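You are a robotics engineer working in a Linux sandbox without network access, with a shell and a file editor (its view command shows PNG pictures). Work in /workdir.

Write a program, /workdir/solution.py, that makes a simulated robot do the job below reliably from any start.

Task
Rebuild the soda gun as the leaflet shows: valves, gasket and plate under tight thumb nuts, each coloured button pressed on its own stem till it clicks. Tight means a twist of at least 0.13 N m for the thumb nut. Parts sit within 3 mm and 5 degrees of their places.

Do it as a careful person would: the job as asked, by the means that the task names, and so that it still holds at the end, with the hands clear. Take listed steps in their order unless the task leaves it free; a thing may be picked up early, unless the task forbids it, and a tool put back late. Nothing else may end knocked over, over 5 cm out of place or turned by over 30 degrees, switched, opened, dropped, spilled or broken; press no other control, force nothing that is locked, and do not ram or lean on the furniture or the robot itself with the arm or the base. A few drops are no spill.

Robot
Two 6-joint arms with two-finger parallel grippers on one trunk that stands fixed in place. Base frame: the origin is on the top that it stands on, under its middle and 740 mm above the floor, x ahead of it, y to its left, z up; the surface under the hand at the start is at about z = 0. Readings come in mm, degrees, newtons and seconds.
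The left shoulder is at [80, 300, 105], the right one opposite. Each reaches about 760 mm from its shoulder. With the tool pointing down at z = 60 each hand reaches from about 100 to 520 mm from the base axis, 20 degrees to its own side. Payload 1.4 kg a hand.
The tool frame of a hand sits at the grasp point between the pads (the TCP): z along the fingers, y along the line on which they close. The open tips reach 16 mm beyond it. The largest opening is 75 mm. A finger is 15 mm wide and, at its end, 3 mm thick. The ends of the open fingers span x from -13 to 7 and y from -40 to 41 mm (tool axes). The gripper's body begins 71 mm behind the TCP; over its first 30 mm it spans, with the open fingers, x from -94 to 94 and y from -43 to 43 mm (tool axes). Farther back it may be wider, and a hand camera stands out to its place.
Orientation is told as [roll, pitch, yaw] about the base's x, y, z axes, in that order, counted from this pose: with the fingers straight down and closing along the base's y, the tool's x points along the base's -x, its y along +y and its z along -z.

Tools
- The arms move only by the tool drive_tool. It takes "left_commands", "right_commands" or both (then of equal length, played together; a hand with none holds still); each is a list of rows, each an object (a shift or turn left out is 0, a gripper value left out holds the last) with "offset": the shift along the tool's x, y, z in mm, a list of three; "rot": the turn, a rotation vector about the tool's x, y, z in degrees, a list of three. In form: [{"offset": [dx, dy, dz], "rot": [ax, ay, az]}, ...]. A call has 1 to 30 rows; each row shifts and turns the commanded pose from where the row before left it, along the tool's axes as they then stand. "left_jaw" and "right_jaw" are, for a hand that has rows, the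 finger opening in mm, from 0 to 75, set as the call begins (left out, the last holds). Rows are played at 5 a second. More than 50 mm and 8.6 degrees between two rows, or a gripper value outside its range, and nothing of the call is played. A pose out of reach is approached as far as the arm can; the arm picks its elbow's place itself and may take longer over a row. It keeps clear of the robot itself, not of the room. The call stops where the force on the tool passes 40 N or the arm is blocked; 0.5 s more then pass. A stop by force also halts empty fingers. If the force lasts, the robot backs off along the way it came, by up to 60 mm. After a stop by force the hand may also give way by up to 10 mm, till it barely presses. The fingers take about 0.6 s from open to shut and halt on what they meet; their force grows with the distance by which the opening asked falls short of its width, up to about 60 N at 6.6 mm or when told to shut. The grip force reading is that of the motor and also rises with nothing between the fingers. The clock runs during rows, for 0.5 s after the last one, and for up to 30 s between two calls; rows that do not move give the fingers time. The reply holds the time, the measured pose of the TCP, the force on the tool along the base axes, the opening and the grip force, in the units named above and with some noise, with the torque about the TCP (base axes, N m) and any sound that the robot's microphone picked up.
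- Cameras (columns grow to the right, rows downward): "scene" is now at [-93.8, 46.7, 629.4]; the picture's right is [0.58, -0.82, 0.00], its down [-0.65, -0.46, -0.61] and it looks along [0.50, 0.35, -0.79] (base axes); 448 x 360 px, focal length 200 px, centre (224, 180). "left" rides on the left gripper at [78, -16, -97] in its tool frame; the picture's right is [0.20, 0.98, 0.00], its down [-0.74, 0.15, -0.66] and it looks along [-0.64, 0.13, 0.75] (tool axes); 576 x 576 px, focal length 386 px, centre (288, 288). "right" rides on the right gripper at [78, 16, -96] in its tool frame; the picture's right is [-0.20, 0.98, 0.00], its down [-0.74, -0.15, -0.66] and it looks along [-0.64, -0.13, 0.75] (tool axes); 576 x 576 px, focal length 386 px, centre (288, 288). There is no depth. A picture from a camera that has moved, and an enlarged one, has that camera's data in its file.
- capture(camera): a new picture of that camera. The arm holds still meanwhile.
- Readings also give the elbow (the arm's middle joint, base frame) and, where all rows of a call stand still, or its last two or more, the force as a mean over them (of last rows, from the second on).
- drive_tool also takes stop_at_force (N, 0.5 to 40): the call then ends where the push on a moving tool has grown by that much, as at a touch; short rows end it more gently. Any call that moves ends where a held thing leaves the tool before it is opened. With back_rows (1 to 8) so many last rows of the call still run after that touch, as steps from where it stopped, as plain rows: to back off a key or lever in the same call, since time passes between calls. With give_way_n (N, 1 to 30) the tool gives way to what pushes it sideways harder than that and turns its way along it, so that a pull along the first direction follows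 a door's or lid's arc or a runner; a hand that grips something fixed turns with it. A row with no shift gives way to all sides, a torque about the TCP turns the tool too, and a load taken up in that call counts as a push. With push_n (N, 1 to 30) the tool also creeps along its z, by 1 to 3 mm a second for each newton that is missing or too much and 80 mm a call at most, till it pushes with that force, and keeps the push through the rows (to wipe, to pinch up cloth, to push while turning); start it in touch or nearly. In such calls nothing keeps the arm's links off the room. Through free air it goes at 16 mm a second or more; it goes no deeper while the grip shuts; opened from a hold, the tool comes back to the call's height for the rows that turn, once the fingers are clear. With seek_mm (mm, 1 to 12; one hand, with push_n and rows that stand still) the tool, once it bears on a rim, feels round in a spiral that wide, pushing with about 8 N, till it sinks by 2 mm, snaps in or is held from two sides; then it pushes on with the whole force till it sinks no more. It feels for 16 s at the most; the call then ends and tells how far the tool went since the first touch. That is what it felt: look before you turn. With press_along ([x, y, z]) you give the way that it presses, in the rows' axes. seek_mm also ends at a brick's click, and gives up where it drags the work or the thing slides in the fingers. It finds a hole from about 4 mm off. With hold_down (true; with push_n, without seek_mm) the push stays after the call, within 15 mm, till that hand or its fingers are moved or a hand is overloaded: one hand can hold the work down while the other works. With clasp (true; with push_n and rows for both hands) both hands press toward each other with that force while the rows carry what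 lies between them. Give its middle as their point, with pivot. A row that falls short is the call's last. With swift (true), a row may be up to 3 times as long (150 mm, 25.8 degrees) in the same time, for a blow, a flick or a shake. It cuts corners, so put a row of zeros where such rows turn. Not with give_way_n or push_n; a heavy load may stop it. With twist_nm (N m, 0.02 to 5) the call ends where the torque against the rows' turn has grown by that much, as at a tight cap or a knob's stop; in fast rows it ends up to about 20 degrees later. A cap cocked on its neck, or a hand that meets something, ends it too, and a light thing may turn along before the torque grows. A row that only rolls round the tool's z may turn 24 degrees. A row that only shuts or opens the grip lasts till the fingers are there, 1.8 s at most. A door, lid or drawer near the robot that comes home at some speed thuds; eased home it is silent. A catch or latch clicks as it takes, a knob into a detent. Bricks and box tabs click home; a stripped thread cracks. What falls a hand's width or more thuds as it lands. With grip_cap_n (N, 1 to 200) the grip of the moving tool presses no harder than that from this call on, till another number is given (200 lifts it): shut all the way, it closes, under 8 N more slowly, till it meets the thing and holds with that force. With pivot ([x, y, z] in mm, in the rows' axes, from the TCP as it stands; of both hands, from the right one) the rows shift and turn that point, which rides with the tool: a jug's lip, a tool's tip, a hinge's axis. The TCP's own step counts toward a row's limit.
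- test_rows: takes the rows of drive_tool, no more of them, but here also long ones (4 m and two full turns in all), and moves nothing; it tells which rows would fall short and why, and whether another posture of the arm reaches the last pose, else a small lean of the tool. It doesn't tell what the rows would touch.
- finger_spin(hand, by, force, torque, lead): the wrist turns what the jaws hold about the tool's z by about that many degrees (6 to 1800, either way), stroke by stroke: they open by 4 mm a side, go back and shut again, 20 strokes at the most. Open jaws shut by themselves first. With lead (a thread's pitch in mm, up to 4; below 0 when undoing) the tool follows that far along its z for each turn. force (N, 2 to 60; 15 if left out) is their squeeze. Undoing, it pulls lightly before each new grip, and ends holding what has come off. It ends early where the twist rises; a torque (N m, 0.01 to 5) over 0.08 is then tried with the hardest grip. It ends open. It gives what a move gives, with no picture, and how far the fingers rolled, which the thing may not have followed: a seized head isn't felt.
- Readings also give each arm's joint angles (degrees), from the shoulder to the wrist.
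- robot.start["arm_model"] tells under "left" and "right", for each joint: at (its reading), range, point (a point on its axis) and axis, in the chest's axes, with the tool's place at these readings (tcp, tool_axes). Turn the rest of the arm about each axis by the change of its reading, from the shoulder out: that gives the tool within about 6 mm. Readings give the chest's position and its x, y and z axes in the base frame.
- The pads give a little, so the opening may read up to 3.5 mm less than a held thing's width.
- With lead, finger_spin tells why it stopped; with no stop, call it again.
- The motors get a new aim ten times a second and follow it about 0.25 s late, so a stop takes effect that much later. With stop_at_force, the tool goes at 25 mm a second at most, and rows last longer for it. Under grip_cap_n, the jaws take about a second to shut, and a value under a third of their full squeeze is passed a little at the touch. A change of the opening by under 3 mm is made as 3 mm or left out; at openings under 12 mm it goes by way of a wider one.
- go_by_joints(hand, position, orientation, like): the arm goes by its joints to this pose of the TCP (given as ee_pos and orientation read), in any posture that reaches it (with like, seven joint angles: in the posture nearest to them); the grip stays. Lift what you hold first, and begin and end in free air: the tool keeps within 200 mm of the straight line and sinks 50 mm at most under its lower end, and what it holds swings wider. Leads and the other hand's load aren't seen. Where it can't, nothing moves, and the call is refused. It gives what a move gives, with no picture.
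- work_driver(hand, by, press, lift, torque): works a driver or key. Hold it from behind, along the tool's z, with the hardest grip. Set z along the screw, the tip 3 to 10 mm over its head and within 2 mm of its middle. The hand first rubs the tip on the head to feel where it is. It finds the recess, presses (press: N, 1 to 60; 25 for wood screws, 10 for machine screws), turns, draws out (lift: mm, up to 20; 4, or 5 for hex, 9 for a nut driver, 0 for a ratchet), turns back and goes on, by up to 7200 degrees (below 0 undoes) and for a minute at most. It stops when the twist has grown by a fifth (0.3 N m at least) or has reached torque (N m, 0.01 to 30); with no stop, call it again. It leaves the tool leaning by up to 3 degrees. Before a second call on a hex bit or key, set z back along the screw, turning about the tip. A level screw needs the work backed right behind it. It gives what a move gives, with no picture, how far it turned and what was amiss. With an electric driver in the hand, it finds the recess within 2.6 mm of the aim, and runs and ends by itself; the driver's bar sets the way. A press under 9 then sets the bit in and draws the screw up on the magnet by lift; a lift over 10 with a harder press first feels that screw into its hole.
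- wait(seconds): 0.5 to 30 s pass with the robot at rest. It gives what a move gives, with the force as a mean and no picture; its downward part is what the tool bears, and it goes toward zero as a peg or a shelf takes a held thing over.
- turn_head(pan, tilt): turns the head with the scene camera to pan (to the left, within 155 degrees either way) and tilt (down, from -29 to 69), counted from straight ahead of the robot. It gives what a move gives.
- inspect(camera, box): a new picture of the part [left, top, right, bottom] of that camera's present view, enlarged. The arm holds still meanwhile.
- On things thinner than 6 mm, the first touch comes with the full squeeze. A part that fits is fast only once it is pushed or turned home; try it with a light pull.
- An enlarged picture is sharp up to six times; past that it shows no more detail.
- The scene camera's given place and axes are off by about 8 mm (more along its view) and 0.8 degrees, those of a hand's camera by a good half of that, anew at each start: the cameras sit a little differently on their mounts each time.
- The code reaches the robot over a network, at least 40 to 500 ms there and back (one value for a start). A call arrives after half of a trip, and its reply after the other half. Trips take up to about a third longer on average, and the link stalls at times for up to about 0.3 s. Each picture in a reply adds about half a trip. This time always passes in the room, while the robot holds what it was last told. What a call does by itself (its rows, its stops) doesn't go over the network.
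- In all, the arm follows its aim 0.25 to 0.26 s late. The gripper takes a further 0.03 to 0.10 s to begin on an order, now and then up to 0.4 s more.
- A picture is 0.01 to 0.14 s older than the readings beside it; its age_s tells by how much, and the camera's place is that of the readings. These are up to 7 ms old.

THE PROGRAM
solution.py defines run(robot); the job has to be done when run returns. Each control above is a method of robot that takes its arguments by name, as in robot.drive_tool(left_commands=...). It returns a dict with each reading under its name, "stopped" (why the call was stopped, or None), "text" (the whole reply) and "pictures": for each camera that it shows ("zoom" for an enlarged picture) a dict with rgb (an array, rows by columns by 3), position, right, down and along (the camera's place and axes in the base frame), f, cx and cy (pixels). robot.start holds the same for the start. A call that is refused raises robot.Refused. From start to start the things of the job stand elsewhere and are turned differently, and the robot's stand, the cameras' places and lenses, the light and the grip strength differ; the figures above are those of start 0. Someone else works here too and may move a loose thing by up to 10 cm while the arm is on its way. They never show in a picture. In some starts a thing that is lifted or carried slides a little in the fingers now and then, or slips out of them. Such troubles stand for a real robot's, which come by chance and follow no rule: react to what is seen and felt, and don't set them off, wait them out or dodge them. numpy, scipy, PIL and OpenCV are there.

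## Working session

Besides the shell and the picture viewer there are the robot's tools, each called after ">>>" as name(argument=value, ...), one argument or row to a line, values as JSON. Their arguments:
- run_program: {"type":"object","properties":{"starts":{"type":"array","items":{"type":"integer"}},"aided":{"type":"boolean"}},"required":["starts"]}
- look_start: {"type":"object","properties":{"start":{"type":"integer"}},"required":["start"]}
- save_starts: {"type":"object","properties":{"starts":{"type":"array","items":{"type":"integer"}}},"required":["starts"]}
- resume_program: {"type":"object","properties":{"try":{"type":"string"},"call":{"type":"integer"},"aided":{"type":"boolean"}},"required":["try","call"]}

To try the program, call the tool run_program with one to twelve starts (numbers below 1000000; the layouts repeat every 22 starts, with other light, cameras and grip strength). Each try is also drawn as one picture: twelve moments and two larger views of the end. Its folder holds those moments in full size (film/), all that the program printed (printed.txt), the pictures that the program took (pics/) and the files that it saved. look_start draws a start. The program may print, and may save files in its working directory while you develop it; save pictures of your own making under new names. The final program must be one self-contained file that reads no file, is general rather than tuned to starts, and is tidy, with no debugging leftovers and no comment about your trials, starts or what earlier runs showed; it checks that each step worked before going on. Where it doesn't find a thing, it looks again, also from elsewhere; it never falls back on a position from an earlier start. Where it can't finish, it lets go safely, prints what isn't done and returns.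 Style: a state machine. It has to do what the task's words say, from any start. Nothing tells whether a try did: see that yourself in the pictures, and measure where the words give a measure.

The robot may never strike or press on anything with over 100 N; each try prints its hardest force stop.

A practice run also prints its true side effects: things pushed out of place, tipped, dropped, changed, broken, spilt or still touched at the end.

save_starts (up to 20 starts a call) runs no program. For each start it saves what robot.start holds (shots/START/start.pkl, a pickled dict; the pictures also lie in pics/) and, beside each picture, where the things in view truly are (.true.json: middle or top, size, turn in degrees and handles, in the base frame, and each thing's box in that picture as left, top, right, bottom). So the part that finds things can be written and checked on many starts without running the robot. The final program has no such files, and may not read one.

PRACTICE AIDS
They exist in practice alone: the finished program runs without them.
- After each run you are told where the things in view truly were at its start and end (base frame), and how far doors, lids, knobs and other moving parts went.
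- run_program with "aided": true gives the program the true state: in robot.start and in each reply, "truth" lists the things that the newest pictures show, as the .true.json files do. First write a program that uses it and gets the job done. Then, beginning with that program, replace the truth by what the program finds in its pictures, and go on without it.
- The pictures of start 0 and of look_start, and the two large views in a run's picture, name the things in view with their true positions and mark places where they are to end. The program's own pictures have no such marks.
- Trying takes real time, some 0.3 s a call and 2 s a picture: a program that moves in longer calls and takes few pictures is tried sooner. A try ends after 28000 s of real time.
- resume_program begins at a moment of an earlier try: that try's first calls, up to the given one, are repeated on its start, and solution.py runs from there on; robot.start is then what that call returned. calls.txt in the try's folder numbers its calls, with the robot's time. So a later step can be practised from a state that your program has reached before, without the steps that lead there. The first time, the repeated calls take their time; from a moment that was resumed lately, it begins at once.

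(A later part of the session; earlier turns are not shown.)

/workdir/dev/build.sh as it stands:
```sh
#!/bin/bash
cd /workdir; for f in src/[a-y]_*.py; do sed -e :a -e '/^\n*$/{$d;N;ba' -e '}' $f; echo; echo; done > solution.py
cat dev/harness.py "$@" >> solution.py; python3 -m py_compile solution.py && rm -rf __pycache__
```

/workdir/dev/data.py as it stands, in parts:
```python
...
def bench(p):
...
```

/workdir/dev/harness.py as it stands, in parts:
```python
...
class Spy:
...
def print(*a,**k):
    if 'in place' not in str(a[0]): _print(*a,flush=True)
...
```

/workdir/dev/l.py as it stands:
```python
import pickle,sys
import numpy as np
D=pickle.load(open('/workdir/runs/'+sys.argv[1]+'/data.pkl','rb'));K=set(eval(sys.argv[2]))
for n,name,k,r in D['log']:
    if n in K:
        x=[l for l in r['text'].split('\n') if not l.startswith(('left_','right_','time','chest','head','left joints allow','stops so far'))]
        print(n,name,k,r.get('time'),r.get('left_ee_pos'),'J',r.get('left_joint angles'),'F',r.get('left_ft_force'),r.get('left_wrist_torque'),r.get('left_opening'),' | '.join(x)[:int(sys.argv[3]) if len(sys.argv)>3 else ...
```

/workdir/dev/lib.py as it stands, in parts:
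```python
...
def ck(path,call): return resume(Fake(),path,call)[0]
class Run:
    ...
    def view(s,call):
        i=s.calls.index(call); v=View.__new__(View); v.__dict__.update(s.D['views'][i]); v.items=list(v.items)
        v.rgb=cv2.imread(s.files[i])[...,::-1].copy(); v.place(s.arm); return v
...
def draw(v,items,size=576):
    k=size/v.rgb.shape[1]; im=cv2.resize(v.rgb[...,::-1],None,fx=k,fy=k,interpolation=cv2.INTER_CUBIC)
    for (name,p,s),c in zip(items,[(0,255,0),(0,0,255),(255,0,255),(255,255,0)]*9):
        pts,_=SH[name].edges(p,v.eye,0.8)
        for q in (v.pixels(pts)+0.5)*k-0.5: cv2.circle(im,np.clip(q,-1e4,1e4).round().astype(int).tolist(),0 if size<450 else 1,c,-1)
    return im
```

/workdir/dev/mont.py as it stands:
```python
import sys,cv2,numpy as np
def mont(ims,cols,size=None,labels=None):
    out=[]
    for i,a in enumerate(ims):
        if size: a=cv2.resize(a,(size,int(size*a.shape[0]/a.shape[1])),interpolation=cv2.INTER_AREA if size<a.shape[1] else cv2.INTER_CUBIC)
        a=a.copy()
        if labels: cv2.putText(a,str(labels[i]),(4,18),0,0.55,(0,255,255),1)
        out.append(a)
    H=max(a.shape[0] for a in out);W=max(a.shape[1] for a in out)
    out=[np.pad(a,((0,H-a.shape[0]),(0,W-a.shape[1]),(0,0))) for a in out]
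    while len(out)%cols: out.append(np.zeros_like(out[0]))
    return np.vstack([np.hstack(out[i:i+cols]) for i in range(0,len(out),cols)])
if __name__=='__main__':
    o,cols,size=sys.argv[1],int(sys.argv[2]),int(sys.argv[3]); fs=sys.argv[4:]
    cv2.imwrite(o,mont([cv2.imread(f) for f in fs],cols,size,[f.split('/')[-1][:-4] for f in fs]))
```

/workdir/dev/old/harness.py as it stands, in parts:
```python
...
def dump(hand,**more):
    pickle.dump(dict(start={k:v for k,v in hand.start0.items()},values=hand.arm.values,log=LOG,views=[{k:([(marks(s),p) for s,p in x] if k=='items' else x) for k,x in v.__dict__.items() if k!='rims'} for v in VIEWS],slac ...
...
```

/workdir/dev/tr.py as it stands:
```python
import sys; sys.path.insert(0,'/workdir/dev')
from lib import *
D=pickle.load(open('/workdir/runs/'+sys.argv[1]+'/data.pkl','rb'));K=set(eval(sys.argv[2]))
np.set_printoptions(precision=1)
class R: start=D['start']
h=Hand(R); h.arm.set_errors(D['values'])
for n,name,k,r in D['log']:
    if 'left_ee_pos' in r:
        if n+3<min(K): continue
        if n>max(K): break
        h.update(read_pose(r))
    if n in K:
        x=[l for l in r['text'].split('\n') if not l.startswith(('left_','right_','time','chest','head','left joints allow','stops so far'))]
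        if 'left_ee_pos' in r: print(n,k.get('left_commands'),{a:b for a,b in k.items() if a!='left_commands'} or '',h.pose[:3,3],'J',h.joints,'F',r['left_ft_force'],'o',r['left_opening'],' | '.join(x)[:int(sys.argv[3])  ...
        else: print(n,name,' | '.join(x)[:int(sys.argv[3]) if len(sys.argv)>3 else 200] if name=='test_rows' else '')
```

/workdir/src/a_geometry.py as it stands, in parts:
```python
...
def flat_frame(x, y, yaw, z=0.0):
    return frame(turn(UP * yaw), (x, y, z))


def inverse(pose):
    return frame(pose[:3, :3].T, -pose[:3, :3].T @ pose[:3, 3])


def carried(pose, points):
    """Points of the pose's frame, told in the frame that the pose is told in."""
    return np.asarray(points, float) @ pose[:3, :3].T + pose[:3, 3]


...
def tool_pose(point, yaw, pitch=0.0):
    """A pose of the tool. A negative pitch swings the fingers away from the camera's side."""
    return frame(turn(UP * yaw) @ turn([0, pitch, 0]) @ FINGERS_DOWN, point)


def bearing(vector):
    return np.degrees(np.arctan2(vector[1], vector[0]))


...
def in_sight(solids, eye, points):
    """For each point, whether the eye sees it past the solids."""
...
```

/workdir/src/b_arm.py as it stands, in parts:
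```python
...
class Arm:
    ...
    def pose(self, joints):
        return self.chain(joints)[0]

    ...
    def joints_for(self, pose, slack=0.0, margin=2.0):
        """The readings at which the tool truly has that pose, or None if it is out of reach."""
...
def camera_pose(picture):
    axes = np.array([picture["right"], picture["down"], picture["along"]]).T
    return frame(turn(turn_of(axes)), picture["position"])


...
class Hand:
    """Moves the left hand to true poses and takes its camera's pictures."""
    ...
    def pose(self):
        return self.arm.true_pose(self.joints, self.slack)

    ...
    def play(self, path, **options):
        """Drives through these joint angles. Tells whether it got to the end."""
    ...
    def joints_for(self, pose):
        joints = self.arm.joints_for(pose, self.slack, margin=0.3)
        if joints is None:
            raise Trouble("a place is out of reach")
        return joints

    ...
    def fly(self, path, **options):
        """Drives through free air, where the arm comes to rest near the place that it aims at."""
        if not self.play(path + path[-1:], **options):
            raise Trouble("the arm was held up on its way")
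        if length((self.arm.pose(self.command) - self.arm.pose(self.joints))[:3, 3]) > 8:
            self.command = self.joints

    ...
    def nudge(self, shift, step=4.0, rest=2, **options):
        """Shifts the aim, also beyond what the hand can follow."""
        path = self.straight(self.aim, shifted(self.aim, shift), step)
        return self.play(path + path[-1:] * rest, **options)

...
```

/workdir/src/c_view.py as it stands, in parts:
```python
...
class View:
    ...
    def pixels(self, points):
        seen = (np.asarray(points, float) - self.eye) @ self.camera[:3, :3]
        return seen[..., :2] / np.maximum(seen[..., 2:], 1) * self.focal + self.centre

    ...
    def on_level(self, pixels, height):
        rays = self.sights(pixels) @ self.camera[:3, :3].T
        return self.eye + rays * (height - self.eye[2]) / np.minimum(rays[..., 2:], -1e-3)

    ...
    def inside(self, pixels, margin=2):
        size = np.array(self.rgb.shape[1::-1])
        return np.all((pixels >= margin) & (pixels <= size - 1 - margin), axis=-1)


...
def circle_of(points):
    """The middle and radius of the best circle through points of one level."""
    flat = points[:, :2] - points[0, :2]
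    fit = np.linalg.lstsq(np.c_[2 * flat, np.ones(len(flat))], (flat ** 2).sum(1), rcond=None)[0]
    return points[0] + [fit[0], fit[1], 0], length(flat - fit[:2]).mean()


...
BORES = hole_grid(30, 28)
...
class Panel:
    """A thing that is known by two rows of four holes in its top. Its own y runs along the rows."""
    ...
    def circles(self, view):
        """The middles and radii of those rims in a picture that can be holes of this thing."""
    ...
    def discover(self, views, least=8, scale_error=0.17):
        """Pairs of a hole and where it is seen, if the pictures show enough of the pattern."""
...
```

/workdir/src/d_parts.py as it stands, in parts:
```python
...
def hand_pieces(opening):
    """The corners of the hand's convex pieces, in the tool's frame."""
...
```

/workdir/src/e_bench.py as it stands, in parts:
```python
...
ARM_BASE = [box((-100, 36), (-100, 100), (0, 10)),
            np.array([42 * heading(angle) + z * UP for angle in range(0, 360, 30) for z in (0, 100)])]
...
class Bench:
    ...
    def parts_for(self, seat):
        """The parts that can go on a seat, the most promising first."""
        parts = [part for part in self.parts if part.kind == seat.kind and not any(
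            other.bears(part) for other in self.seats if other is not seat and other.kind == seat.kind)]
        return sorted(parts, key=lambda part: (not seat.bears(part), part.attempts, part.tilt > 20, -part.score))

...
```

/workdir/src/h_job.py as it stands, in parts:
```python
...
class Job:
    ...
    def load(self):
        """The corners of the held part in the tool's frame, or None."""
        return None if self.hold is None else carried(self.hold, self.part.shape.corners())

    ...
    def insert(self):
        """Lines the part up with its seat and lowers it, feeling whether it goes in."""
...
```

View /workdir/out/a.png

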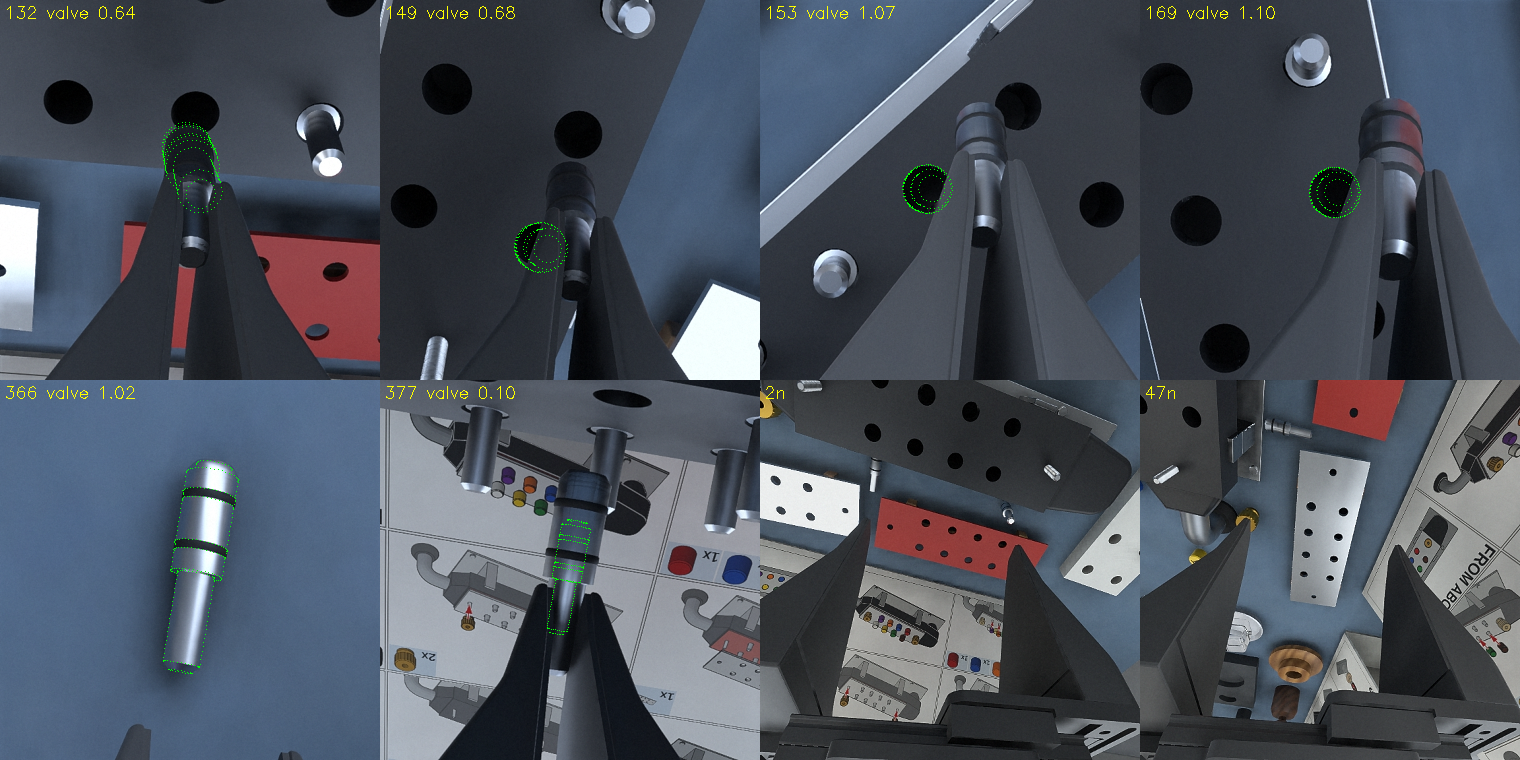

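```bash
cd /workdir; export OMP_NUM_THREADS=1; python3 - <<'E'
import re,glob,numpy as np
for f in sorted(glob.glob('runs/024_*/trace.txt')):
    t=open(f).read(); out=[]
    for m in re.finditer(r'gauge@(\d+) ([\d.]+) \[([^\]]*)\] lean ([-\d.]+)->([-\d.]+)',t):
        d=np.array(m[3].split(),float); dl=float(m[5])-float(m[4])
        if np.linalg.norm(d)>2.5 or abs(dl)>2.5 or float(m[2])<0.66: out.append('%s %s %s %.0f'%(m[1],m[2],d,dl))
    if 'start10/' not in f: print(f.split('/')[1],out)
E
cat > dev/t.py <<'E'
import sys; sys.path.insert(0,'/workdir/dev')
from lib import *
R=Run('024_start17'); gun=Panel("gun", BORES, 5.3, 66.0, 0.06)
for c in R.calls:
    v=R.view(c)
    if v.focal>500: continue
    ci=gun.circles(v); print(c,len(v.rims),len(ci),len(gun.discover([v])),len(gun.discover([v],5)), ci[:,3].round(1) if c in(2,) else '')
v=R.view(2); print([ (r.mean(0).round(),round(circle_of(v.on_level(r,66))[1],1)) for r in v.rims])
E
python3 dev/t.py
```

```text
024_start1 ['746 0.64 [-0.5  0.6  0.3] 2']
024_start14 ['85 0.71 [-0.5 -0.8 -0.9] -19', '88 0.73 [-1.4 -0.   2.2] -0', '102 0.78 [ 2.2 -3.7  1.7] -6', '116 0.75 [-4.5  4.2  2. ] 5', '119 0.81 [-1.   0.4  2.3] 0', '285 0.83 [ 1.3 -0.2 -2.4] -0']
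024_start17 []
024_start2 ['156 0.64 [-0.7 -0.3  0.1] 0']
024_start3 ['547 0.63 [-1.2 -0.4  0.6] 0']
024_start4 ['611 0.63 [-0.4 -0.3  0.6] 0', '687 0.64 [-0.8 -0.3  0.4] 0']
024_start5 []
024_start6 ['141 0.91 [-2.2 -0.1 -1.6] 0', '300 1.36 [ 0.1 -0.2 -2.6] 0']
024_start7 ['552 0.58 [-0.2  0.3  1.8] 7', '555 0.62 [-0.2  0.1  0.3] 0']
024_start8 ['254 0.65 [-0.1 -0.4 -1.6] 1', '537 0.60 [-0.7 -0.2  0.1] 0']
024_start9 ['106 0.63 [-1.1 -0.2  0.6] 0']
2 29 17 0 7 [6.  5.5 3.5 3.4 3.3 3.4 3.3 5.3 5.3 5.2 5.2 5.2 5.2 5.1 5.1 5.  5.1]
5 32 22 0 6 
9 13 11 0 0 
12 7 5 0 0 
15 16 13 0 6 
17 10 7 0 5 
19 19 9 0 6 
21 4 4 0 0 
23 6 4 0 0 
25 2 2 0 0 
27 2 2 0 0 
29 5 5 0 0 
31 17 10 0 0 
34 10 5 0 0 
37 1 1 0 0 
39 2 2 0 0 
41 7 1 0 0 
43 17 11 0 0 
45 18 14 0 0 
47 18 13 0 0 
49 23 12 0 0 
53 24 12 0 7 
56 29 17 0 0 
[(array([327., 432.]), np.float64(14.4)), (array([202., 384.]), np.float64(6.0)), (array([211., 375.]), np.float64(5.5)), (array([ 33., 302.]), np.float64(3.5)), (array([352., 282.]), np.float64(3.5)), (array([316., 273.]), np.float64(3.5)), (array([279., 263.]), np.float64(3.5)), (array([242., 253.]), np.float64(3.5)), (array([368., 249.]), np.float64(3.5)), (array([330., 239.]), np.float64(3.5)), (array([292., 228.]), np.float64(3.5)), (array([197., 223.]), np.float64(2.4)), (array([251., 217.]), np.float64(3.5)), (array([ 77., 207.]), np.float64(3.4)), (array([129., 198.]), np.float64(2.3)), (array([ 32., 198.]), np.float64(3.3)), (array([ 72., 163.]), np.float64(3.4)), (array([ 24., 152.]), np.float64(3.3)), (array([354., 143.]), np.float64(5.3)), (array([296., 123.]), np.float64(5.3)), (array([235., 102.]), np.float64(5.2)), (array([171.,  80.]), np.float64(5.2)), (array([383.,  72.]), np.float64(5.2)), (array([252.,  23.]), np.float64(5.2)), (array([540., 303.]),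 np.float64(5.1)), (array([497., 287.]), np.float64(5.1)), (array([538., 241.]), np.float64(5.0)), (array([128., 486.]), np.float64(16.4)), (array([319.,  48.]), np.float64(5.1))]
```

```bash
cd /workdir; export OMP_NUM_THREADS=1; cat > dev/t.py <<'E'
import sys; sys.path.insert(0,'/workdir/dev')
from lib import *
R=Run('024_start9'); job=ck('024_start9',247); b=job.bench
p=job.bench.parts_for(job.seat)[0]; print(p.middle,carried(inverse(b.gun.footing),p.middle),b.gun.pose[:3,3],bearing(b.gun.pose[:3,0]))
seen={}
for v in R.D['views'][:40]:
    for t in v['truth']:
        if t['name'] in('valve spool','soda gun','gun cradle') or 'gun' in t['name']: seen[(t['name'],tuple(t['centre']))]=(t['size'],t['yaw'],t['tilt'])
for k in seen: print(k,seen[k])
ims=[]
for c in R.calls[:42]:
    v=R.view(c)
    if v.focal<500 and v.inside(v.pixels(p.middle),40) and in_sight(b.ledges[1:2],v.eye,p.middle)[0]:
        q=v.pixels(p.middle).astype(int); im=draw(v,[('valve',p.pose,1)],1728); q=q*3; ims.append(cv2.resize(im[q[1]-120:q[1]+120,q[0]-120:q[0]+120],(300,300)))
cv2.imwrite('out/a.png',mont(ims[:10],5))
E
python3 dev/t.py
```

```text
[378.88 229.24  21.5 ] [ 29.32 -50.85  21.5 ] [349.69 280.17  66.  ] -0.13977933795903277
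('valve spool', (424.0, 354.0, 19.0)) ([10.0, 10.0, 37.0], -15.0, 0)
('valve spool', (295.0, 308.0, 19.0)) ([10.0, 10.0, 37.0], -70.0, 0)
('valve spool', (408.0, 159.0, 19.0)) ([10.0, 10.0, 37.0], -59.0, 0)
('gun gasket', (485.0, 351.0, 13.0)) ([178.0, 57.0, 2.0], -90.0, 0)
('valve spool', (220.0, 249.0, 19.0)) ([10.0, 10.0, 37.0], 15.0, 0)
('valve spool', (240.0, 220.0, 19.0)) ([10.0, 10.0, 37.0], 113.0, 0)
('valve spool', (257.0, 268.0, 19.0)) ([10.0, 10.0, 37.0], -75.0, 0)
('valve spool', (202.0, 379.0, 19.0)) ([10.0, 10.0, 37.0], -173.0, 0)
('valve spool', (389.0, 404.0, 22.0)) ([10.0, 10.0, 37.0], 170.0, 0)
('soda gun leaflet', (629.0, 280.0, 133.0)) ([420.0, 193.0, 265.0], -90.0, 0)
('valve spool', (375.0, 319.0, 99.0)) ([10.0, 10.0, 37.0], 21.0, 0)
('valve spool', (375.0, 322.0, 65.0)) ([10.0, 10.0, 37.0], 20.0, 0)
```

View /workdir/out/a.png

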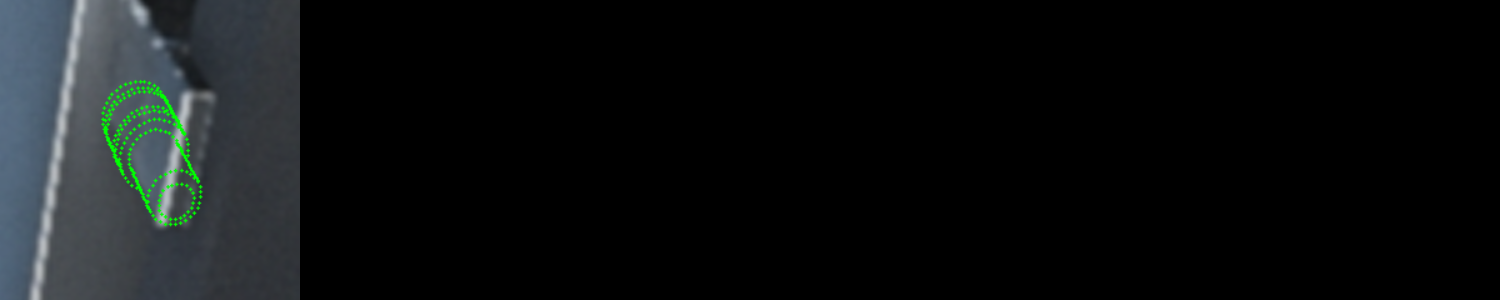

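```bash
cd /workdir; export OMP_NUM_THREADS=1; python3 dev/tr.py 024_start14 'range(390,418)' 230 | sed 's/left hand out of reach, approached as far as the arm can//' | cut -c1-260; python3 dev/l.py 024_start2 '[136]' 900
```

```text
390 test_rows every row is in reach
391 20 {'left_jaw': 19} [117.7 380.8  76.8] J [-71.7 -14.8 133.   80.7  79.9  19.2] F [1.4, -0.2, 1.4] o 18.4 
392 capture 
393 inspect 
394 5  [118.  377.1  65.1] J [-70.1 -16.6 136.3  77.5  80.4  20. ] F [-1.1, 8.6, 21.5] o 18.7 
395 2  [118.5 377.2  64.1] J [-70.  -16.8 136.5  77.2  80.3  20.1] F [-1.3, 10.8, 28.5] o 18.7 : row 1 (row 1: the arm would meet the robot's body; short by 11.0 mm and 1.0 degrees)
396 2  [118.5 377.2  64.1] J [-69.9 -16.7 136.5  77.2  80.4  20.2] F [-1.5, 10.0, 28.4] o 18.7 : row 1 (row 1: the arm would meet the robot's body; short by 16.0 mm and 2.0 degrees)
397 2  [118.5 377.2  64.1] J [-69.9 -16.7 136.5  77.2  80.4  20.2] F [-2.3, 10.3, 28.4] o 18.7 : row 1 (row 1: the arm would meet the robot's body; short by 16.0 mm and 2.0 degrees)
398 2  [118.5 377.   64. ] J [-69.9 -16.9 136.6  77.1  80.3  20.1] F [-0.4, 10.4, 29.6] o 18.7 : row 1 (row 1: the arm would meet the robot's body; short by 16.0 mm and 2.0 degrees)
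399 2  [118.5 377.   64. ] J [-69.9 -16.9 136.6  77.1  80.3  20.1] F [-0.8, 10.7, 29.2] o 18.7 : row 1 (row 1: the arm would meet the robot's body; short by 17.0 mm and 2.0 degrees)
400 2  [118.5 377.   64. ] J [-69.9 -16.9 136.6  77.1  80.3  20.1] F [-0.3, 11.0, 28.8] o 18.7 : row 1 (row 1: the arm would meet the robot's body; short by 16.0 mm and 2.0 degrees)
401 2  [118.5 377.   64. ] J [-69.9 -16.9 136.6  77.1  80.3  20.1] F [-0.4, 10.3, 29.5] o 18.7 : row 1 (row 1: the arm would meet the robot's body; short by 16.0 mm and 2.0 degrees)
402 2  [118.5 376.9  64. ] J [-69.9 -16.9 136.6  77.1  80.3  20.1] F [0.1, 11.2, 30.3] o 18.7 : row 1 (row 1: the arm would meet the robot's body; short by 17.0 mm and 2.0 degrees)
403 5  [118.5 376.9  64. ] J [-69.9 -16.9 136.6  77.1  80.3  20.1] F [-0.8, 9.3, 28.7] o 18.7 : row 1 (row 1: the arm would meet the robot's body; short by 6.0 mm and 0.0 degrees)
404 2  [118.5 376.9  64. ] J [-69.9 -16.9 136.6  77.1  80.3  20.1] F [0.2, 10.5, 28.9] o 18.7 : row 1 (row 1: the arm would meet the robot's body; short by 26.0 mm and 2.0 degrees)
405 2  [118.5 376.9  64. ] J [-69.9 -16.9 136.6  77.1  80.3  20.1] F [0.1, 10.2, 30.4] o 18.7 : row 1 (row 1: the arm would meet the robot's body; short by 26.0 mm and 2.0 degrees)
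406 2  [118.5 376.9  64. ] J [-69.9 -16.9 136.6  77.1  80.3  20.1] F [-0.2, 10.3, 29.5] o 18.7 : row 1 (row 1: the arm would meet the robot's body; short by 25.0 mm and 2.0 degrees)
407 2  [118.5 376.9  64. ] J [-69.9 -16.9 136.6  77.1  80.3  20.1] F [-0.7, 9.8, 29.5] o 18.7 : row 1 (row 1: the arm would meet the robot's body; short by 27.0 mm and 2.0 degrees)
408 2  [118.5 376.8  64. ] J [-69.9 -16.9 136.6  77.1  80.3  20.1] F [-0.7, 11.4, 30.5] o 18.7 : row 1 (row 1: the arm would meet the robot's body; short by 26.0 mm and 2.0 degrees)
409 2  [118.5 376.8  64. ] J [-69.9 -16.9 136.6  77.1  80.3  20.1] F [-0.8, 11.3, 29.9] o 18.7 : row 1 (row 1: the arm would meet the robot's body; short by 27.0 mm and 2.0 degrees)
410 2  [118.5 376.8  64. ] J [-69.9 -16.9 136.6  77.1  80.3  20.1] F [-0.8, 10.5, 29.7] o 18.7 : row 1 (row 1: the arm would meet the robot's body; short by 26.0 mm and 2.0 degrees)
411 2  [118.5 376.8  64. ] J [-69.9 -16.9 136.6  77.1  80.3  20.1] F [-0.9, 9.7, 30.4] o 18.7 : row 1 (row 1: the arm would meet the robot's body; short by 26.0 mm and 2.0 degrees)
412 6 {'left_jaw': 0, 'grip_cap_n': 40} [121.6 368.4  44.5] J [-69.7 -15.3 141.   72.7  78.6  20.4] F [-1.3, 0.1, 2.7] o 0.0 
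413 5  [126.3 368.1  25.9] J [-69.8 -13.2 144.3  67.1  77.1  20.8] F [1.7, 0.9, 4.6] o 0.0 
414 3 {'left_jaw': 15} [134.6 369.   26.9] J [-69.7 -13.4 144.2  66.5  74.8  22.3] F [6.0, 0.8, 3.5] o 14.3 
415 9  [125.3 374.9  46.8] J [-70.8 -14.6 139.8  72.5  77.5  20.1] F [3.4, -1.4, -3.0] o 14.6 : row 5 (row 5: the arm would meet the robot's body; short by 7.0 mm and 1.0 degrees)
416 test_rows left hand would fall short: row 8, 9, 10 (row 8: the arm would meet the robot's body; short by 4.0 mm and 0.0 degrees; no clear posture reaches the last pose from here)
417 test_rows left hand would fall short: row 7, 8, 9, 10 (row 7: the arm would meet the robot's body; short by 10.0 mm and 0.0 degrees; no clear posture reaches the last pose from here)
136 drive_tool {'left_commands': 2} 192.2 [204.7, 297.8, 41.9] J [7.5, -12.8, 0.0, 135.8, 60.9, 89.3, -25.4] F [3.1, 0.2, 2.9] [0.04, 0.61, -0.07] 18.7 
```

```bash
cd /workdir; ls runs/024_start14/film; python3 -c "
import cv2
a=cv2.imread('runs/024_start14/film.png');print(a.shape)
import glob
for f in glob.glob('runs/024_start14/film/*'): print(f,cv2.imread(f).shape)" | head -3; python3 - <<'E'
import pickle,numpy as np
D=pickle.load(open('/workdir/runs/024_start14/data.pkl','rb'));m=D['start']['arm_model']['left']
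for k in m: print(k,np.round(m[k],2).tolist())
E
```

```text
00_0s.png
01_31s.png
02_59s.png
03_94s.png
04_142s.png
05_179s.png
06_225s.png
07_284s.png
08_353s.png
09_462s.png
10_571s.png
11_683s.png
(1000, 1280, 3)
runs/024_start14/film/02_59s.png (400, 640, 3)
runs/024_start14/film/10_571s.png (400, 640, 3)
at [0.36, 26.13, 0.0, 71.43, 83.97, 89.74, 0.48]
range [[-148.0, 173.0], [-88.0, 118.0], [0.0, 0.0], [2.0, 175.0], [-88.0, 88.0], [2.0, 178.0], [-118.0, 118.0]]
point [[60.0, 300.0, -40.9], [80.0, 299.8, 0.0], [80.0, 299.8, 0.0], [196.3, 299.1, 237.0], [447.0, 297.5, 264.3], [484.5, 297.3, 189.2], [444.1, 297.4, 155.0]]
axis [[0.0, 0.0, -1.0], [0.01, 1.0, 0.0], [0.0, 0.0, 0.0], [0.01, 1.0, 0.0], [0.01, 1.0, 0.0], [1.0, -0.01, -0.03], [0.03, 0.0, 1.0]]Traceback (most recent call last):
  File "<stdin>", line 3, in <module>
    return _wrapfunc(a, 'round', decimals=decimals, out=out)
    return _wrapit(obj, method, *args, **kwds)
    result = getattr(arr, method)(*args, **kwds)
numpy._core._exceptions._UFuncOutputCastingError: Cannot cast ufunc 'multiply' output from dtype('float64') to dtype('bool') with casting rule 'same_kind'
```

View /workdir/runs/024_start14/film.png

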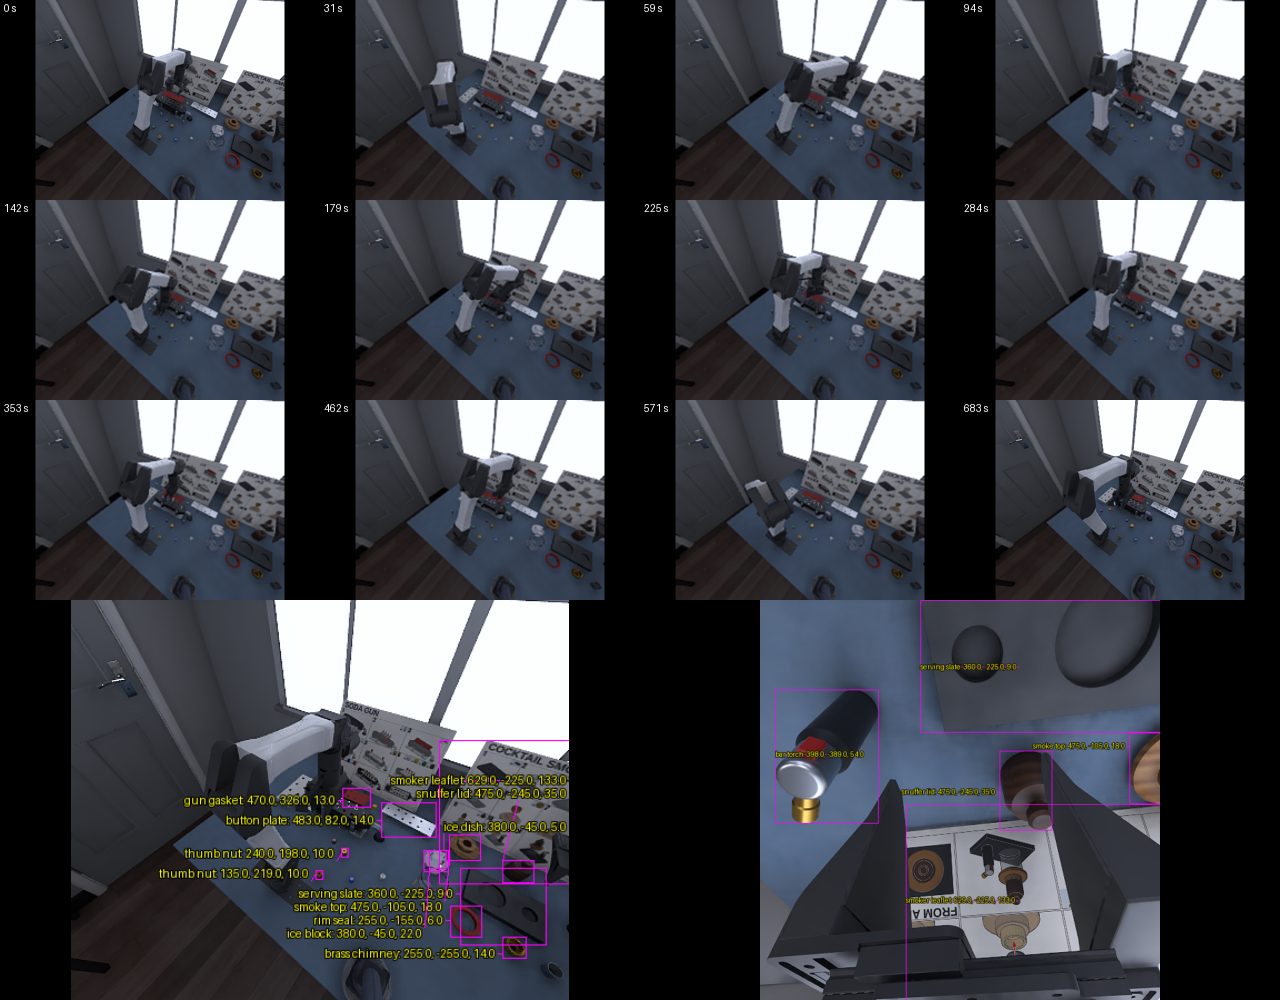

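```bash
cd /workdir; cat > dev/x9.py <<'E'
def run(robot):
    robot=Spy(robot); hand=Hand(robot); arm=hand.arm; out=[]
    def shot(point,width,name):
        p=robot.capture(camera='scene')['pictures']['scene']; cam=camera_pose(p); s=carried(inverse(cam),point)
        m=s[:2]/s[2]*p['f']+[p['cx'],p['cy']]; h=max(p['f']*width/2/s[2],38)
        z=robot.inspect(camera='scene',box=[int(m[0]-h),int(m[1]-h),int(m[0]+h),int(m[1]+h)])['pictures']['zoom']
        out.append((name,z,hand.reply['left_opening'],hand.pose,hand.joints))
    def go(pose,**k): hand.fly(list(np.linspace(hand.command,hand.joints_for(pose),6)[1:]),**k)
    robot.turn_head(pan=50,tilt=60)
    shot(np.array([70,300,80.]),240,'base')
    robot.turn_head(pan=10,tilt=45)
    for yaw,pitch,jaw in ((-40,0,75),(-40,0,19),(-40,0,0),(50,0,75),(50,0,0),(-130,0,75),(-130,0,0)):
        go(tool_pose([270,100,230],yaw,pitch),left_jaw=jaw); shot(carried(hand.pose,[0,0,-80]),280,'y%d p%d o%d'%(yaw,pitch,jaw))
    for spin,jaw in ((0,75),(0,0),(90,75),(90,0),(-90,75)):
        go(tool_pose([340,40,330],-43,-70)@flat_frame(0,0,spin),left_jaw=jaw); shot(carried(hand.pose,[0,0,-80]),280,'level s%d o%d'%(spin,jaw))
    pickle.dump(out,open('shots.pkl','wb'))
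    go(tool_pose([360,280,200],0,0),left_jaw=19)
    for p,yaw,pitch in (([360,280,150],0,0),([480,100,150],90,0),([200,300,130],0,0),([360,280,150],0,-30)):
        go(tool_pose(p,yaw,pitch))
        for d in ([0,0,-10],[2,0,0],[0,0,-10],[0,0,3],[-2,1,0]):
            hand.nudge(np.array(d,float),rest=1); line=[]
            for k in range(5):
                line.append(str((hand.pose-hand.aim)[:3,3])); 
                if k<4: hand.play([hand.command]*(2 if k<3 else 8))
            print(p[0],d,' '.join(line))
E
dev/build.sh dev/x9.py
```

```text
(no output)
```

>>> run_program(
  starts=[6],
)

```text
start 6: the program crashed; ended at 5 s after 4 calls; force stops 0; side effects: none; picture: runs/025_start6/film.png
truly, at the start (base frame, mm): valve spool middle [373.0, 571.0, 19.0], turned -86.0 degrees; valve spool middle [354.0, 463.0, 24.0], turned -59.0 degrees; valve spool middle [286.0, 587.0, 19.0], turned 50.0 degrees; valve spool middle [572.0, 529.0, 19.0], turned 101.0 degrees; valve spool middle [443.0, 601.0, 19.0], turned 9.0 degrees; gun gasket middle [490.0, 286.0, 13.0], turned -90.0 degrees; button plate middle [487.0, 91.0, 14.0], turned -91.0 degrees; thumb nut middle [143.0, 306.0, 10.0], turned 28.0 degrees; bar torch middle [398.0, -389.0, 54.0], turned -30.0 degrees; snuffer lid middle [475.0, -245.0, 35.0], turned -90.0 degrees; serving slate middle [360.0, -225.0, 9.0], turned -90.0 degrees; brass chimney middle [255.0, -255.0, 14.0], turned -90.0 degrees; smoke top middle [475.0, -105.0, 18.0], turned -90.0 degrees; rim seal middle [255.0, -155.0, 6.0], turned -90.0 degrees; smoker leaflet middle [629.0, -225.0, 133.0], turned -90.0 degrees; valve holder middle [375.0, 483.0, 9.0], turned -91.0 degrees
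truly, at the end (base frame, mm): valve spool middle [373.0, 571.0, 19.0], turned -86.0 degrees; valve spool middle [354.0, 463.0, 24.0], turned -59.0 degrees; valve spool middle [266.0, 345.0, 19.0], turned -91.0 degrees; valve spool middle [286.0, 587.0, 19.0], turned 50.0 degrees; valve spool middle [572.0, 529.0, 19.0], turned 101.0 degrees; valve spool middle [443.0, 601.0, 19.0], turned 9.0 degrees; valve spool middle [288.0, 408.0, 19.0], turned 59.0 degrees; gun gasket middle [490.0, 286.0, 13.0], turned -90.0 degrees; button plate middle [487.0, 91.0, 14.0], turned -91.0 degrees; thumb nut middle [143.0, 306.0, 10.0], turned 28.0 degrees; green button middle [115.0, 240.0, 7.0], turned -1.0 degrees; white button middle [252.0, 408.0, 7.0], turned 150.0 degrees; red button middle [155.0, 240.0, 7.0], turned 54.0 degrees; orange button middle [103.0, 466.0, 7.0], turned 17.0 degrees; purple button middle [226.0, 266.0, 7.0], turned -21.0 degrees; bar torch middle [398.0, -389.0, 54.0], turned -30.0 degrees
Traceback (most recent call last):
  File "solution.py", line 2116, in run
    go(tool_pose([270,100,230],yaw,pitch),left_jaw=jaw); shot(carried(hand.pose,[0,0,-80]),280,'y%d p%d o%d'%(yaw,pitch,jaw))
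    ~~^^^^^^^^^^^^^^^^^^^^^^^^^^^^^^^^^^^^^^^^^^^^^^^^^
  File "solution.py", line 2111, in go
    def go(pose,**k): hand.fly(list(np.linspace(hand.command,hand.joints_for(pose),6)[1:]),**k)
                                                             ~~~~~~~~~~~~~~~^^^^^^
  File "solution.py", line 359, in joints_for
    raise Trouble("a place is out of reach")
<run_path>.Trouble: a place is out of reach
```

```bash
cd /workdir; sed -i 's/hand.joints_for(pose),6/hand.joints_for(arm.within_reach(pose)),6/; s/\[270,100,230\]/[270,100,170]/; s/go(tool_pose(\[360,280,200\],0,0)/go(tool_pose([360,280,170],0,0)/; s/\[360,280,150\],0,0)/[360,280,135],0,0)/; s/\[480,100,150\]/[450,100,125]/' dev/x9.py; dev/build.sh dev/x9.py; export OMP_NUM_THREADS=1; python3 - <<'E'
import sys; sys.path.insert(0,'/workdir/dev')
from lib import *
a=Run('024_start6').arm
for p in [tool_pose([270,100,170],y,0) for y in(-40,50,-130)]+[tool_pose([340,40,330],-43,-70)@flat_frame(0,0,s) for s in (0,90,-90)]+[tool_pose([360,280,135],0,0),tool_pose([450,100,125],90,0),tool_pose([200,300,130],0,0),tool_pose([360,280,150],0,-30)]: print(a.joints_for(p))
E
```

```text
None
None
None
[ 41.82 -17.24  98.02  29.6   88.87   2.69]
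[ 52.73 -22.51 111.03  22.09  99.17 -83.44]
[ 31.07 -22.19 111.02  21.95  78.73  88.85]
[ 3.3  16.75 82.94 81.24 90.13  5.89]
None
[  0.02 -18.54 118.69  80.93  90.19   2.62]
[  4.42 -10.74 110.69  50.93  92.33   6.44]
```

>>> run_program(
  starts=[6],
  aided=true,
)

```text
start 6: the program ran to its end; ended at 243 s after 145 calls; force stops 0; side effects: none; picture: runs/026_start6/film.png
truly, at the start (base frame, mm): valve spool middle [373.0, 571.0, 19.0], turned -86.0 degrees; valve spool middle [354.0, 463.0, 24.0], turned -59.0 degrees; valve spool middle [286.0, 587.0, 19.0], turned 50.0 degrees; valve spool middle [572.0, 529.0, 19.0], turned 101.0 degrees; valve spool middle [443.0, 601.0, 19.0], turned 9.0 degrees; gun gasket middle [490.0, 286.0, 13.0], turned -90.0 degrees; button plate middle [487.0, 91.0, 14.0], turned -91.0 degrees; thumb nut middle [143.0, 306.0, 10.0], turned 28.0 degrees; bar torch middle [398.0, -389.0, 54.0], turned -30.0 degrees; snuffer lid middle [475.0, -245.0, 35.0], turned -90.0 degrees; serving slate middle [360.0, -225.0, 9.0], turned -90.0 degrees; brass chimney middle [255.0, -255.0, 14.0], turned -90.0 degrees; smoke top middle [475.0, -105.0, 18.0], turned -90.0 degrees; rim seal middle [255.0, -155.0, 6.0], turned -90.0 degrees; smoker leaflet middle [629.0, -225.0, 133.0], turned -90.0 degrees; valve holder middle [375.0, 483.0, 9.0], turned -91.0 degrees
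truly, at the end (base frame, mm): valve spool middle [373.0, 571.0, 19.0], turned -86.0 degrees; valve spool middle [354.0, 463.0, 24.0], turned -59.0 degrees; valve spool middle [286.0, 587.0, 19.0], turned 50.0 degrees; valve spool middle [572.0, 529.0, 19.0], turned 101.0 degrees; valve spool middle [443.0, 601.0, 19.0], turned 9.0 degrees; gun gasket middle [490.0, 286.0, 13.0], turned -90.0 degrees; button plate middle [487.0, 91.0, 14.0], turned -91.0 degrees; thumb nut middle [143.0, 306.0, 10.0], turned 28.0 degrees; thumb nut middle [406.0, 155.0, 10.0], turned -76.0 degrees; green button middle [115.0, 240.0, 7.0], turned -1.0 degrees; red button middle [155.0, 240.0, 7.0], turned 54.0 degrees; bar torch middle [398.0, -389.0, 54.0], turned -30.0 degrees; snuffer lid middle [475.0, -245.0, 35.0], turned -90.0 degrees; serving slate middle [360.0, -225.0, 9.0], turned -90.0 degrees; brass chimney middle [255.0, -255.0, 14.0], turned -90.0 degrees; gasket rest middle [490.0, 286.0, 6.0], turned -90.0 degrees
360 [0, 0, -10] [-0.6 -1.1  1.6] [-0.7 -1.1  1.7] [-0.7 -1.   1.7] [-0.7 -1.   1.7] [-0.7 -1.   1.7]
360 [2, 0, 0] [-1.4 -1.1  0.8] [-1.4 -1.1  0.8] [-1.3 -1.1  0.8] [-1.3 -1.1  0.8] [-1.2 -1.   0.9]
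360 [0, 0, -10] [-0.2 -0.6  1.9] [-0.2 -0.6  1.9] [-0.2 -0.6  1.9] [-0.2 -0.5  1.9] [-0.3 -0.5  1.8]
360 [0, 0, 3] [-0.6 -0.7  0.1] [-0.5 -0.7  0.1] [-0.4 -0.7  0.1] [-0.4 -0.7  0.1] [-0.3 -0.7  0.2]
360 [-2, 1, 0] [ 1.7 -0.9  0.1] [ 1.7 -0.9  0.1] [ 1.6 -0.8  0.1] [ 1.6 -0.8  0. ] [ 1.6 -0.8  0. ]
450 [0, 0, -10] [0.8 1.3 3.3] [0.8 1.3 3.3] [0.8 1.3 3.2] [0.8 1.3 3.2] [0.7 1.3 3.1]
450 [2, 0, 0] [0.1 0.9 1.6] [0.1 0.9 1.7] [0.1 0.9 1.7] [0.1 0.9 1.7] [0.2 0.8 1.7]
450 [0, 0, -10] [1.1 0.7 3.1] [1.1 0.7 3.1] [1.1 0.8 3.1] [1.1 0.8 3. ] [1.1 0.8 3. ]
450 [0, 0, 3] [0.9 1.1 1. ] [0.9 1.1 1. ] [0.9 1.1 1. ] [0.9 1.1 1. ] [1.  1.  1.1]
450 [-2, 1, 0] [ 1.1  0.9 -1.6] [ 1.1  0.9 -1.7] [ 1.   0.9 -1.7] [ 1.   0.9 -1.7] [ 1.   0.9 -1.6]
200 [0, 0, -10] [0.  0.5 1.4] [0.  0.6 1.4] [-0.1  0.6  1.4] [-0.1  0.6  1.3] [-0.1  0.6  1.3]
200 [2, 0, 0] [-1.1  0.3  0.3] [-1.1  0.3  0.3] [-1.   0.3  0.3] [-1.   0.3  0.3] [-1.   0.3  0.3]
200 [0, 0, -10] [0.9 0.5 1.9] [0.9 0.5 1.9] [0.9 0.6 1.8] [0.9 0.6 1.8] [0.8 0.6 1.8]
200 [0, 0, 3] [-0.4  0.2 -0.8] [-0.1  0.3 -0.9] [-0.1  0.3 -0.9] [-0.1  0.3 -0.8] [ 0.   0.3 -0.8]
200 [-2, 1, 0] [ 1.6 -0.2 -0.6] [ 1.6 -0.2 -0.6] [ 1.6 -0.2 -0.5] [ 1.6 -0.2 -0.5] [ 1.6 -0.1 -0.5]
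360 [0, 0, -10] [ 0.1 -1.   1.9] [ 0.1 -1.   1.8] [ 0.1 -1.   1.8] [ 0.1 -1.   1.8] [ 0.1 -1.   1.7]
360 [2, 0, 0] [-0.8 -1.   1.6] [-0.8 -1.   1.6] [-0.8 -1.   1.6] [-0.8 -1.   1.5] [-0.8 -1.   1.5]
360 [0, 0, -10] [ 0.3 -0.3  2.3] [ 0.3 -0.3  2.2] [ 0.3 -0.3  2.2] [ 0.3 -0.3  2.1] [ 0.2 -0.2  2.1]
360 [0, 0, 3] [-0.1 -0.2 -1.2] [-0.1 -0.2 -1.1] [-0.1 -0.2 -1.1] [-0.1 -0.2 -1.1] [ 0.  -0.1 -1. ]
360 [-2, 1, 0] [ 1.9 -1.1 -0.6] [ 1.9 -1.1 -0.6] [ 1.9 -1.1 -0.6] [ 1.9 -1.1 -0.6] [ 1.6 -0.9 -0.2]
```

```bash
cd /workdir; export OMP_NUM_THREADS=1; cat > dev/t.py <<'E'
import sys; sys.path.insert(0,'/workdir/dev')
from lib import *
S=pickle.load(open('runs/026_start6/shots.pkl','rb')); ims=[]
for name,z,o,pose,j in S:
    im=(255*(z['rgb'][...,::-1]/255.)**0.55).astype(np.uint8); ims.append(cv2.resize(im,(384,384),interpolation=cv2.INTER_AREA))
cv2.imwrite('out/a.png',mont(ims[:12],4,None,[s[0] for s in S]))
E
python3 dev/t.py
```

```text
(no output)
```

View /workdir/out/a.png

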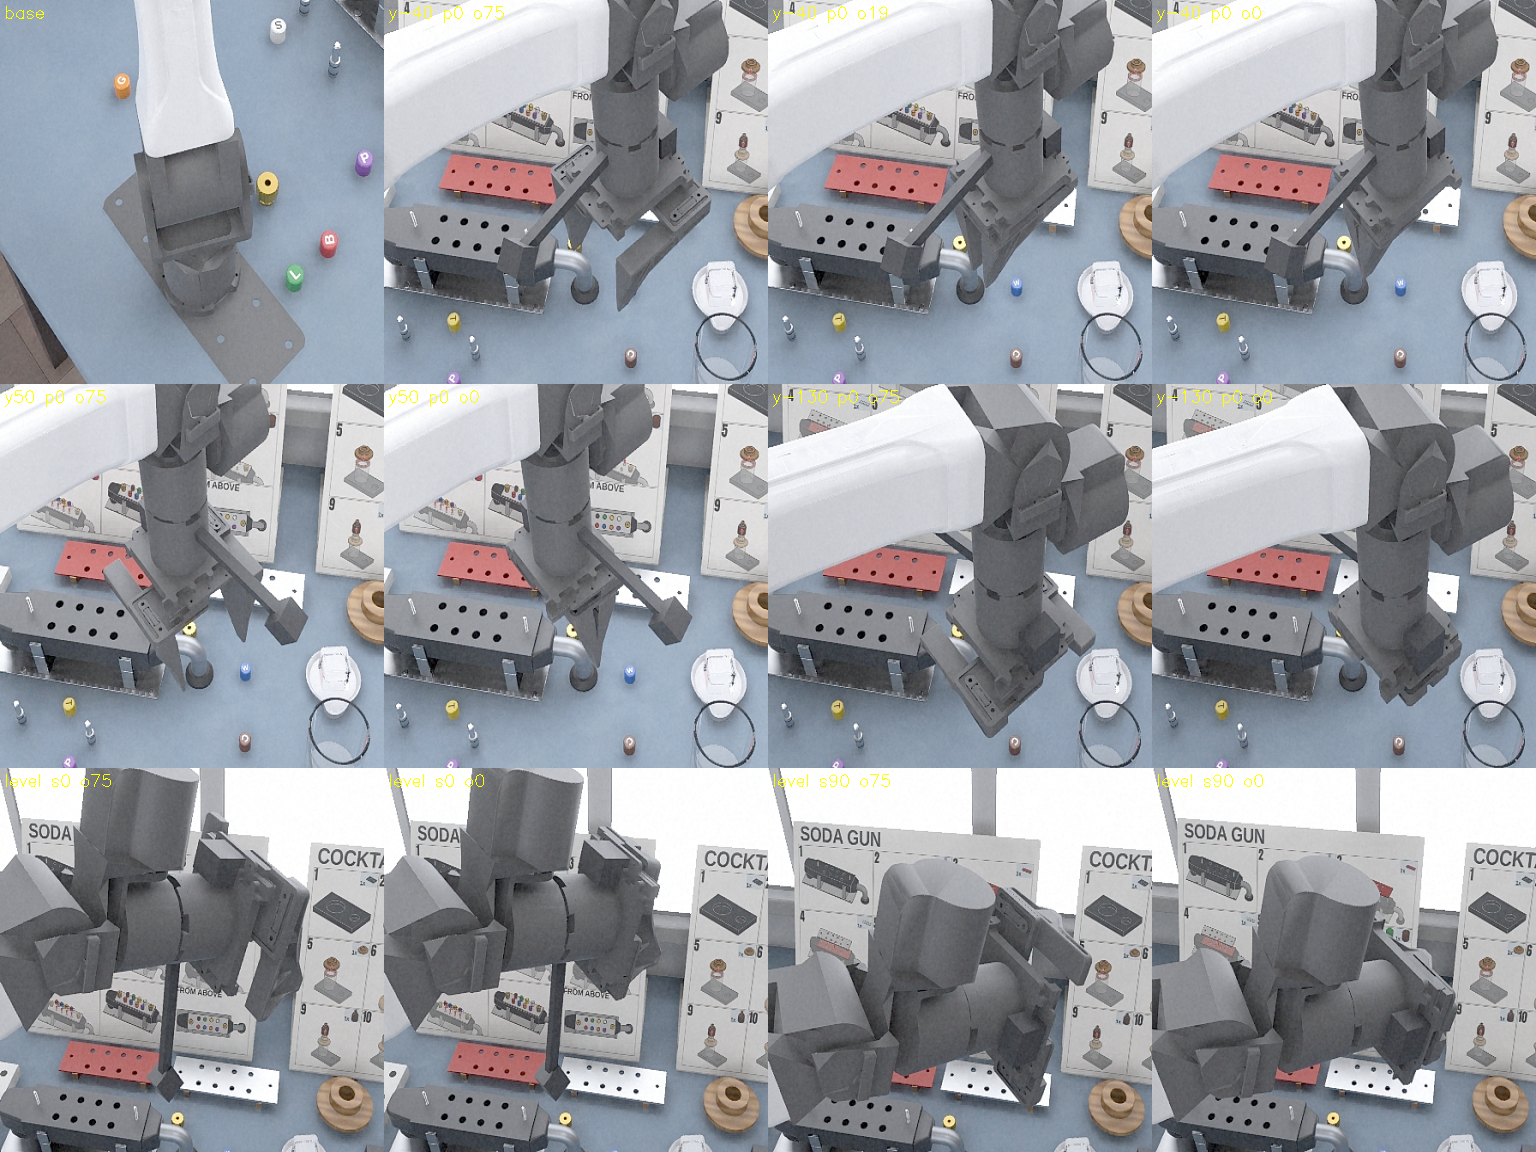

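```bash
cd /workdir; export OMP_NUM_THREADS=1; cat > dev/t.py <<'E'
import sys; sys.path.insert(0,'/workdir/dev')
from lib import *
S=pickle.load(open('runs/026_start6/shots.pkl','rb')); ims=[]
def over(k,size=512):
    name,z,o,pose,j=S[k]; im=cv2.resize((255*(z['rgb'][...,::-1]/255.)**0.55).astype(np.uint8),(size,size),interpolation=cv2.INTER_CUBIC); s=size/z['rgb'].shape[1]; cam=inverse(camera_pose(z))
    def px(P): q=carried(cam,P); return ((q[:,:2]/q[:,2:]*z['f']+[z['cx'],z['cy']])*s).astype(np.int32)
    pcs=[carried(pose,p) for p in hand_pieces(o)] if k else [c+[60,300,0] for c in ARM_BASE]
    for i,p in enumerate(pcs): cv2.polylines(im,[cv2.convexHull(px(p))],True,(0,255,0) if i<4 else (0,200,255),1)
    if k:
        for a,c in zip(np.eye(3),((0,0,255),(0,255,0),(255,0,0))): q=px(carried(pose,[[0,0,0],a*30])); cv2.line(im,q[0].tolist(),q[1].tolist(),c,2)
    return im
K=[0,1,3,4,6,8]
cv2.imwrite('out/a.png',mont([over(k) for k in K],3,None,[S[k][0] for k in K]))
E
python3 dev/t.py
```

```text
(no output)
```

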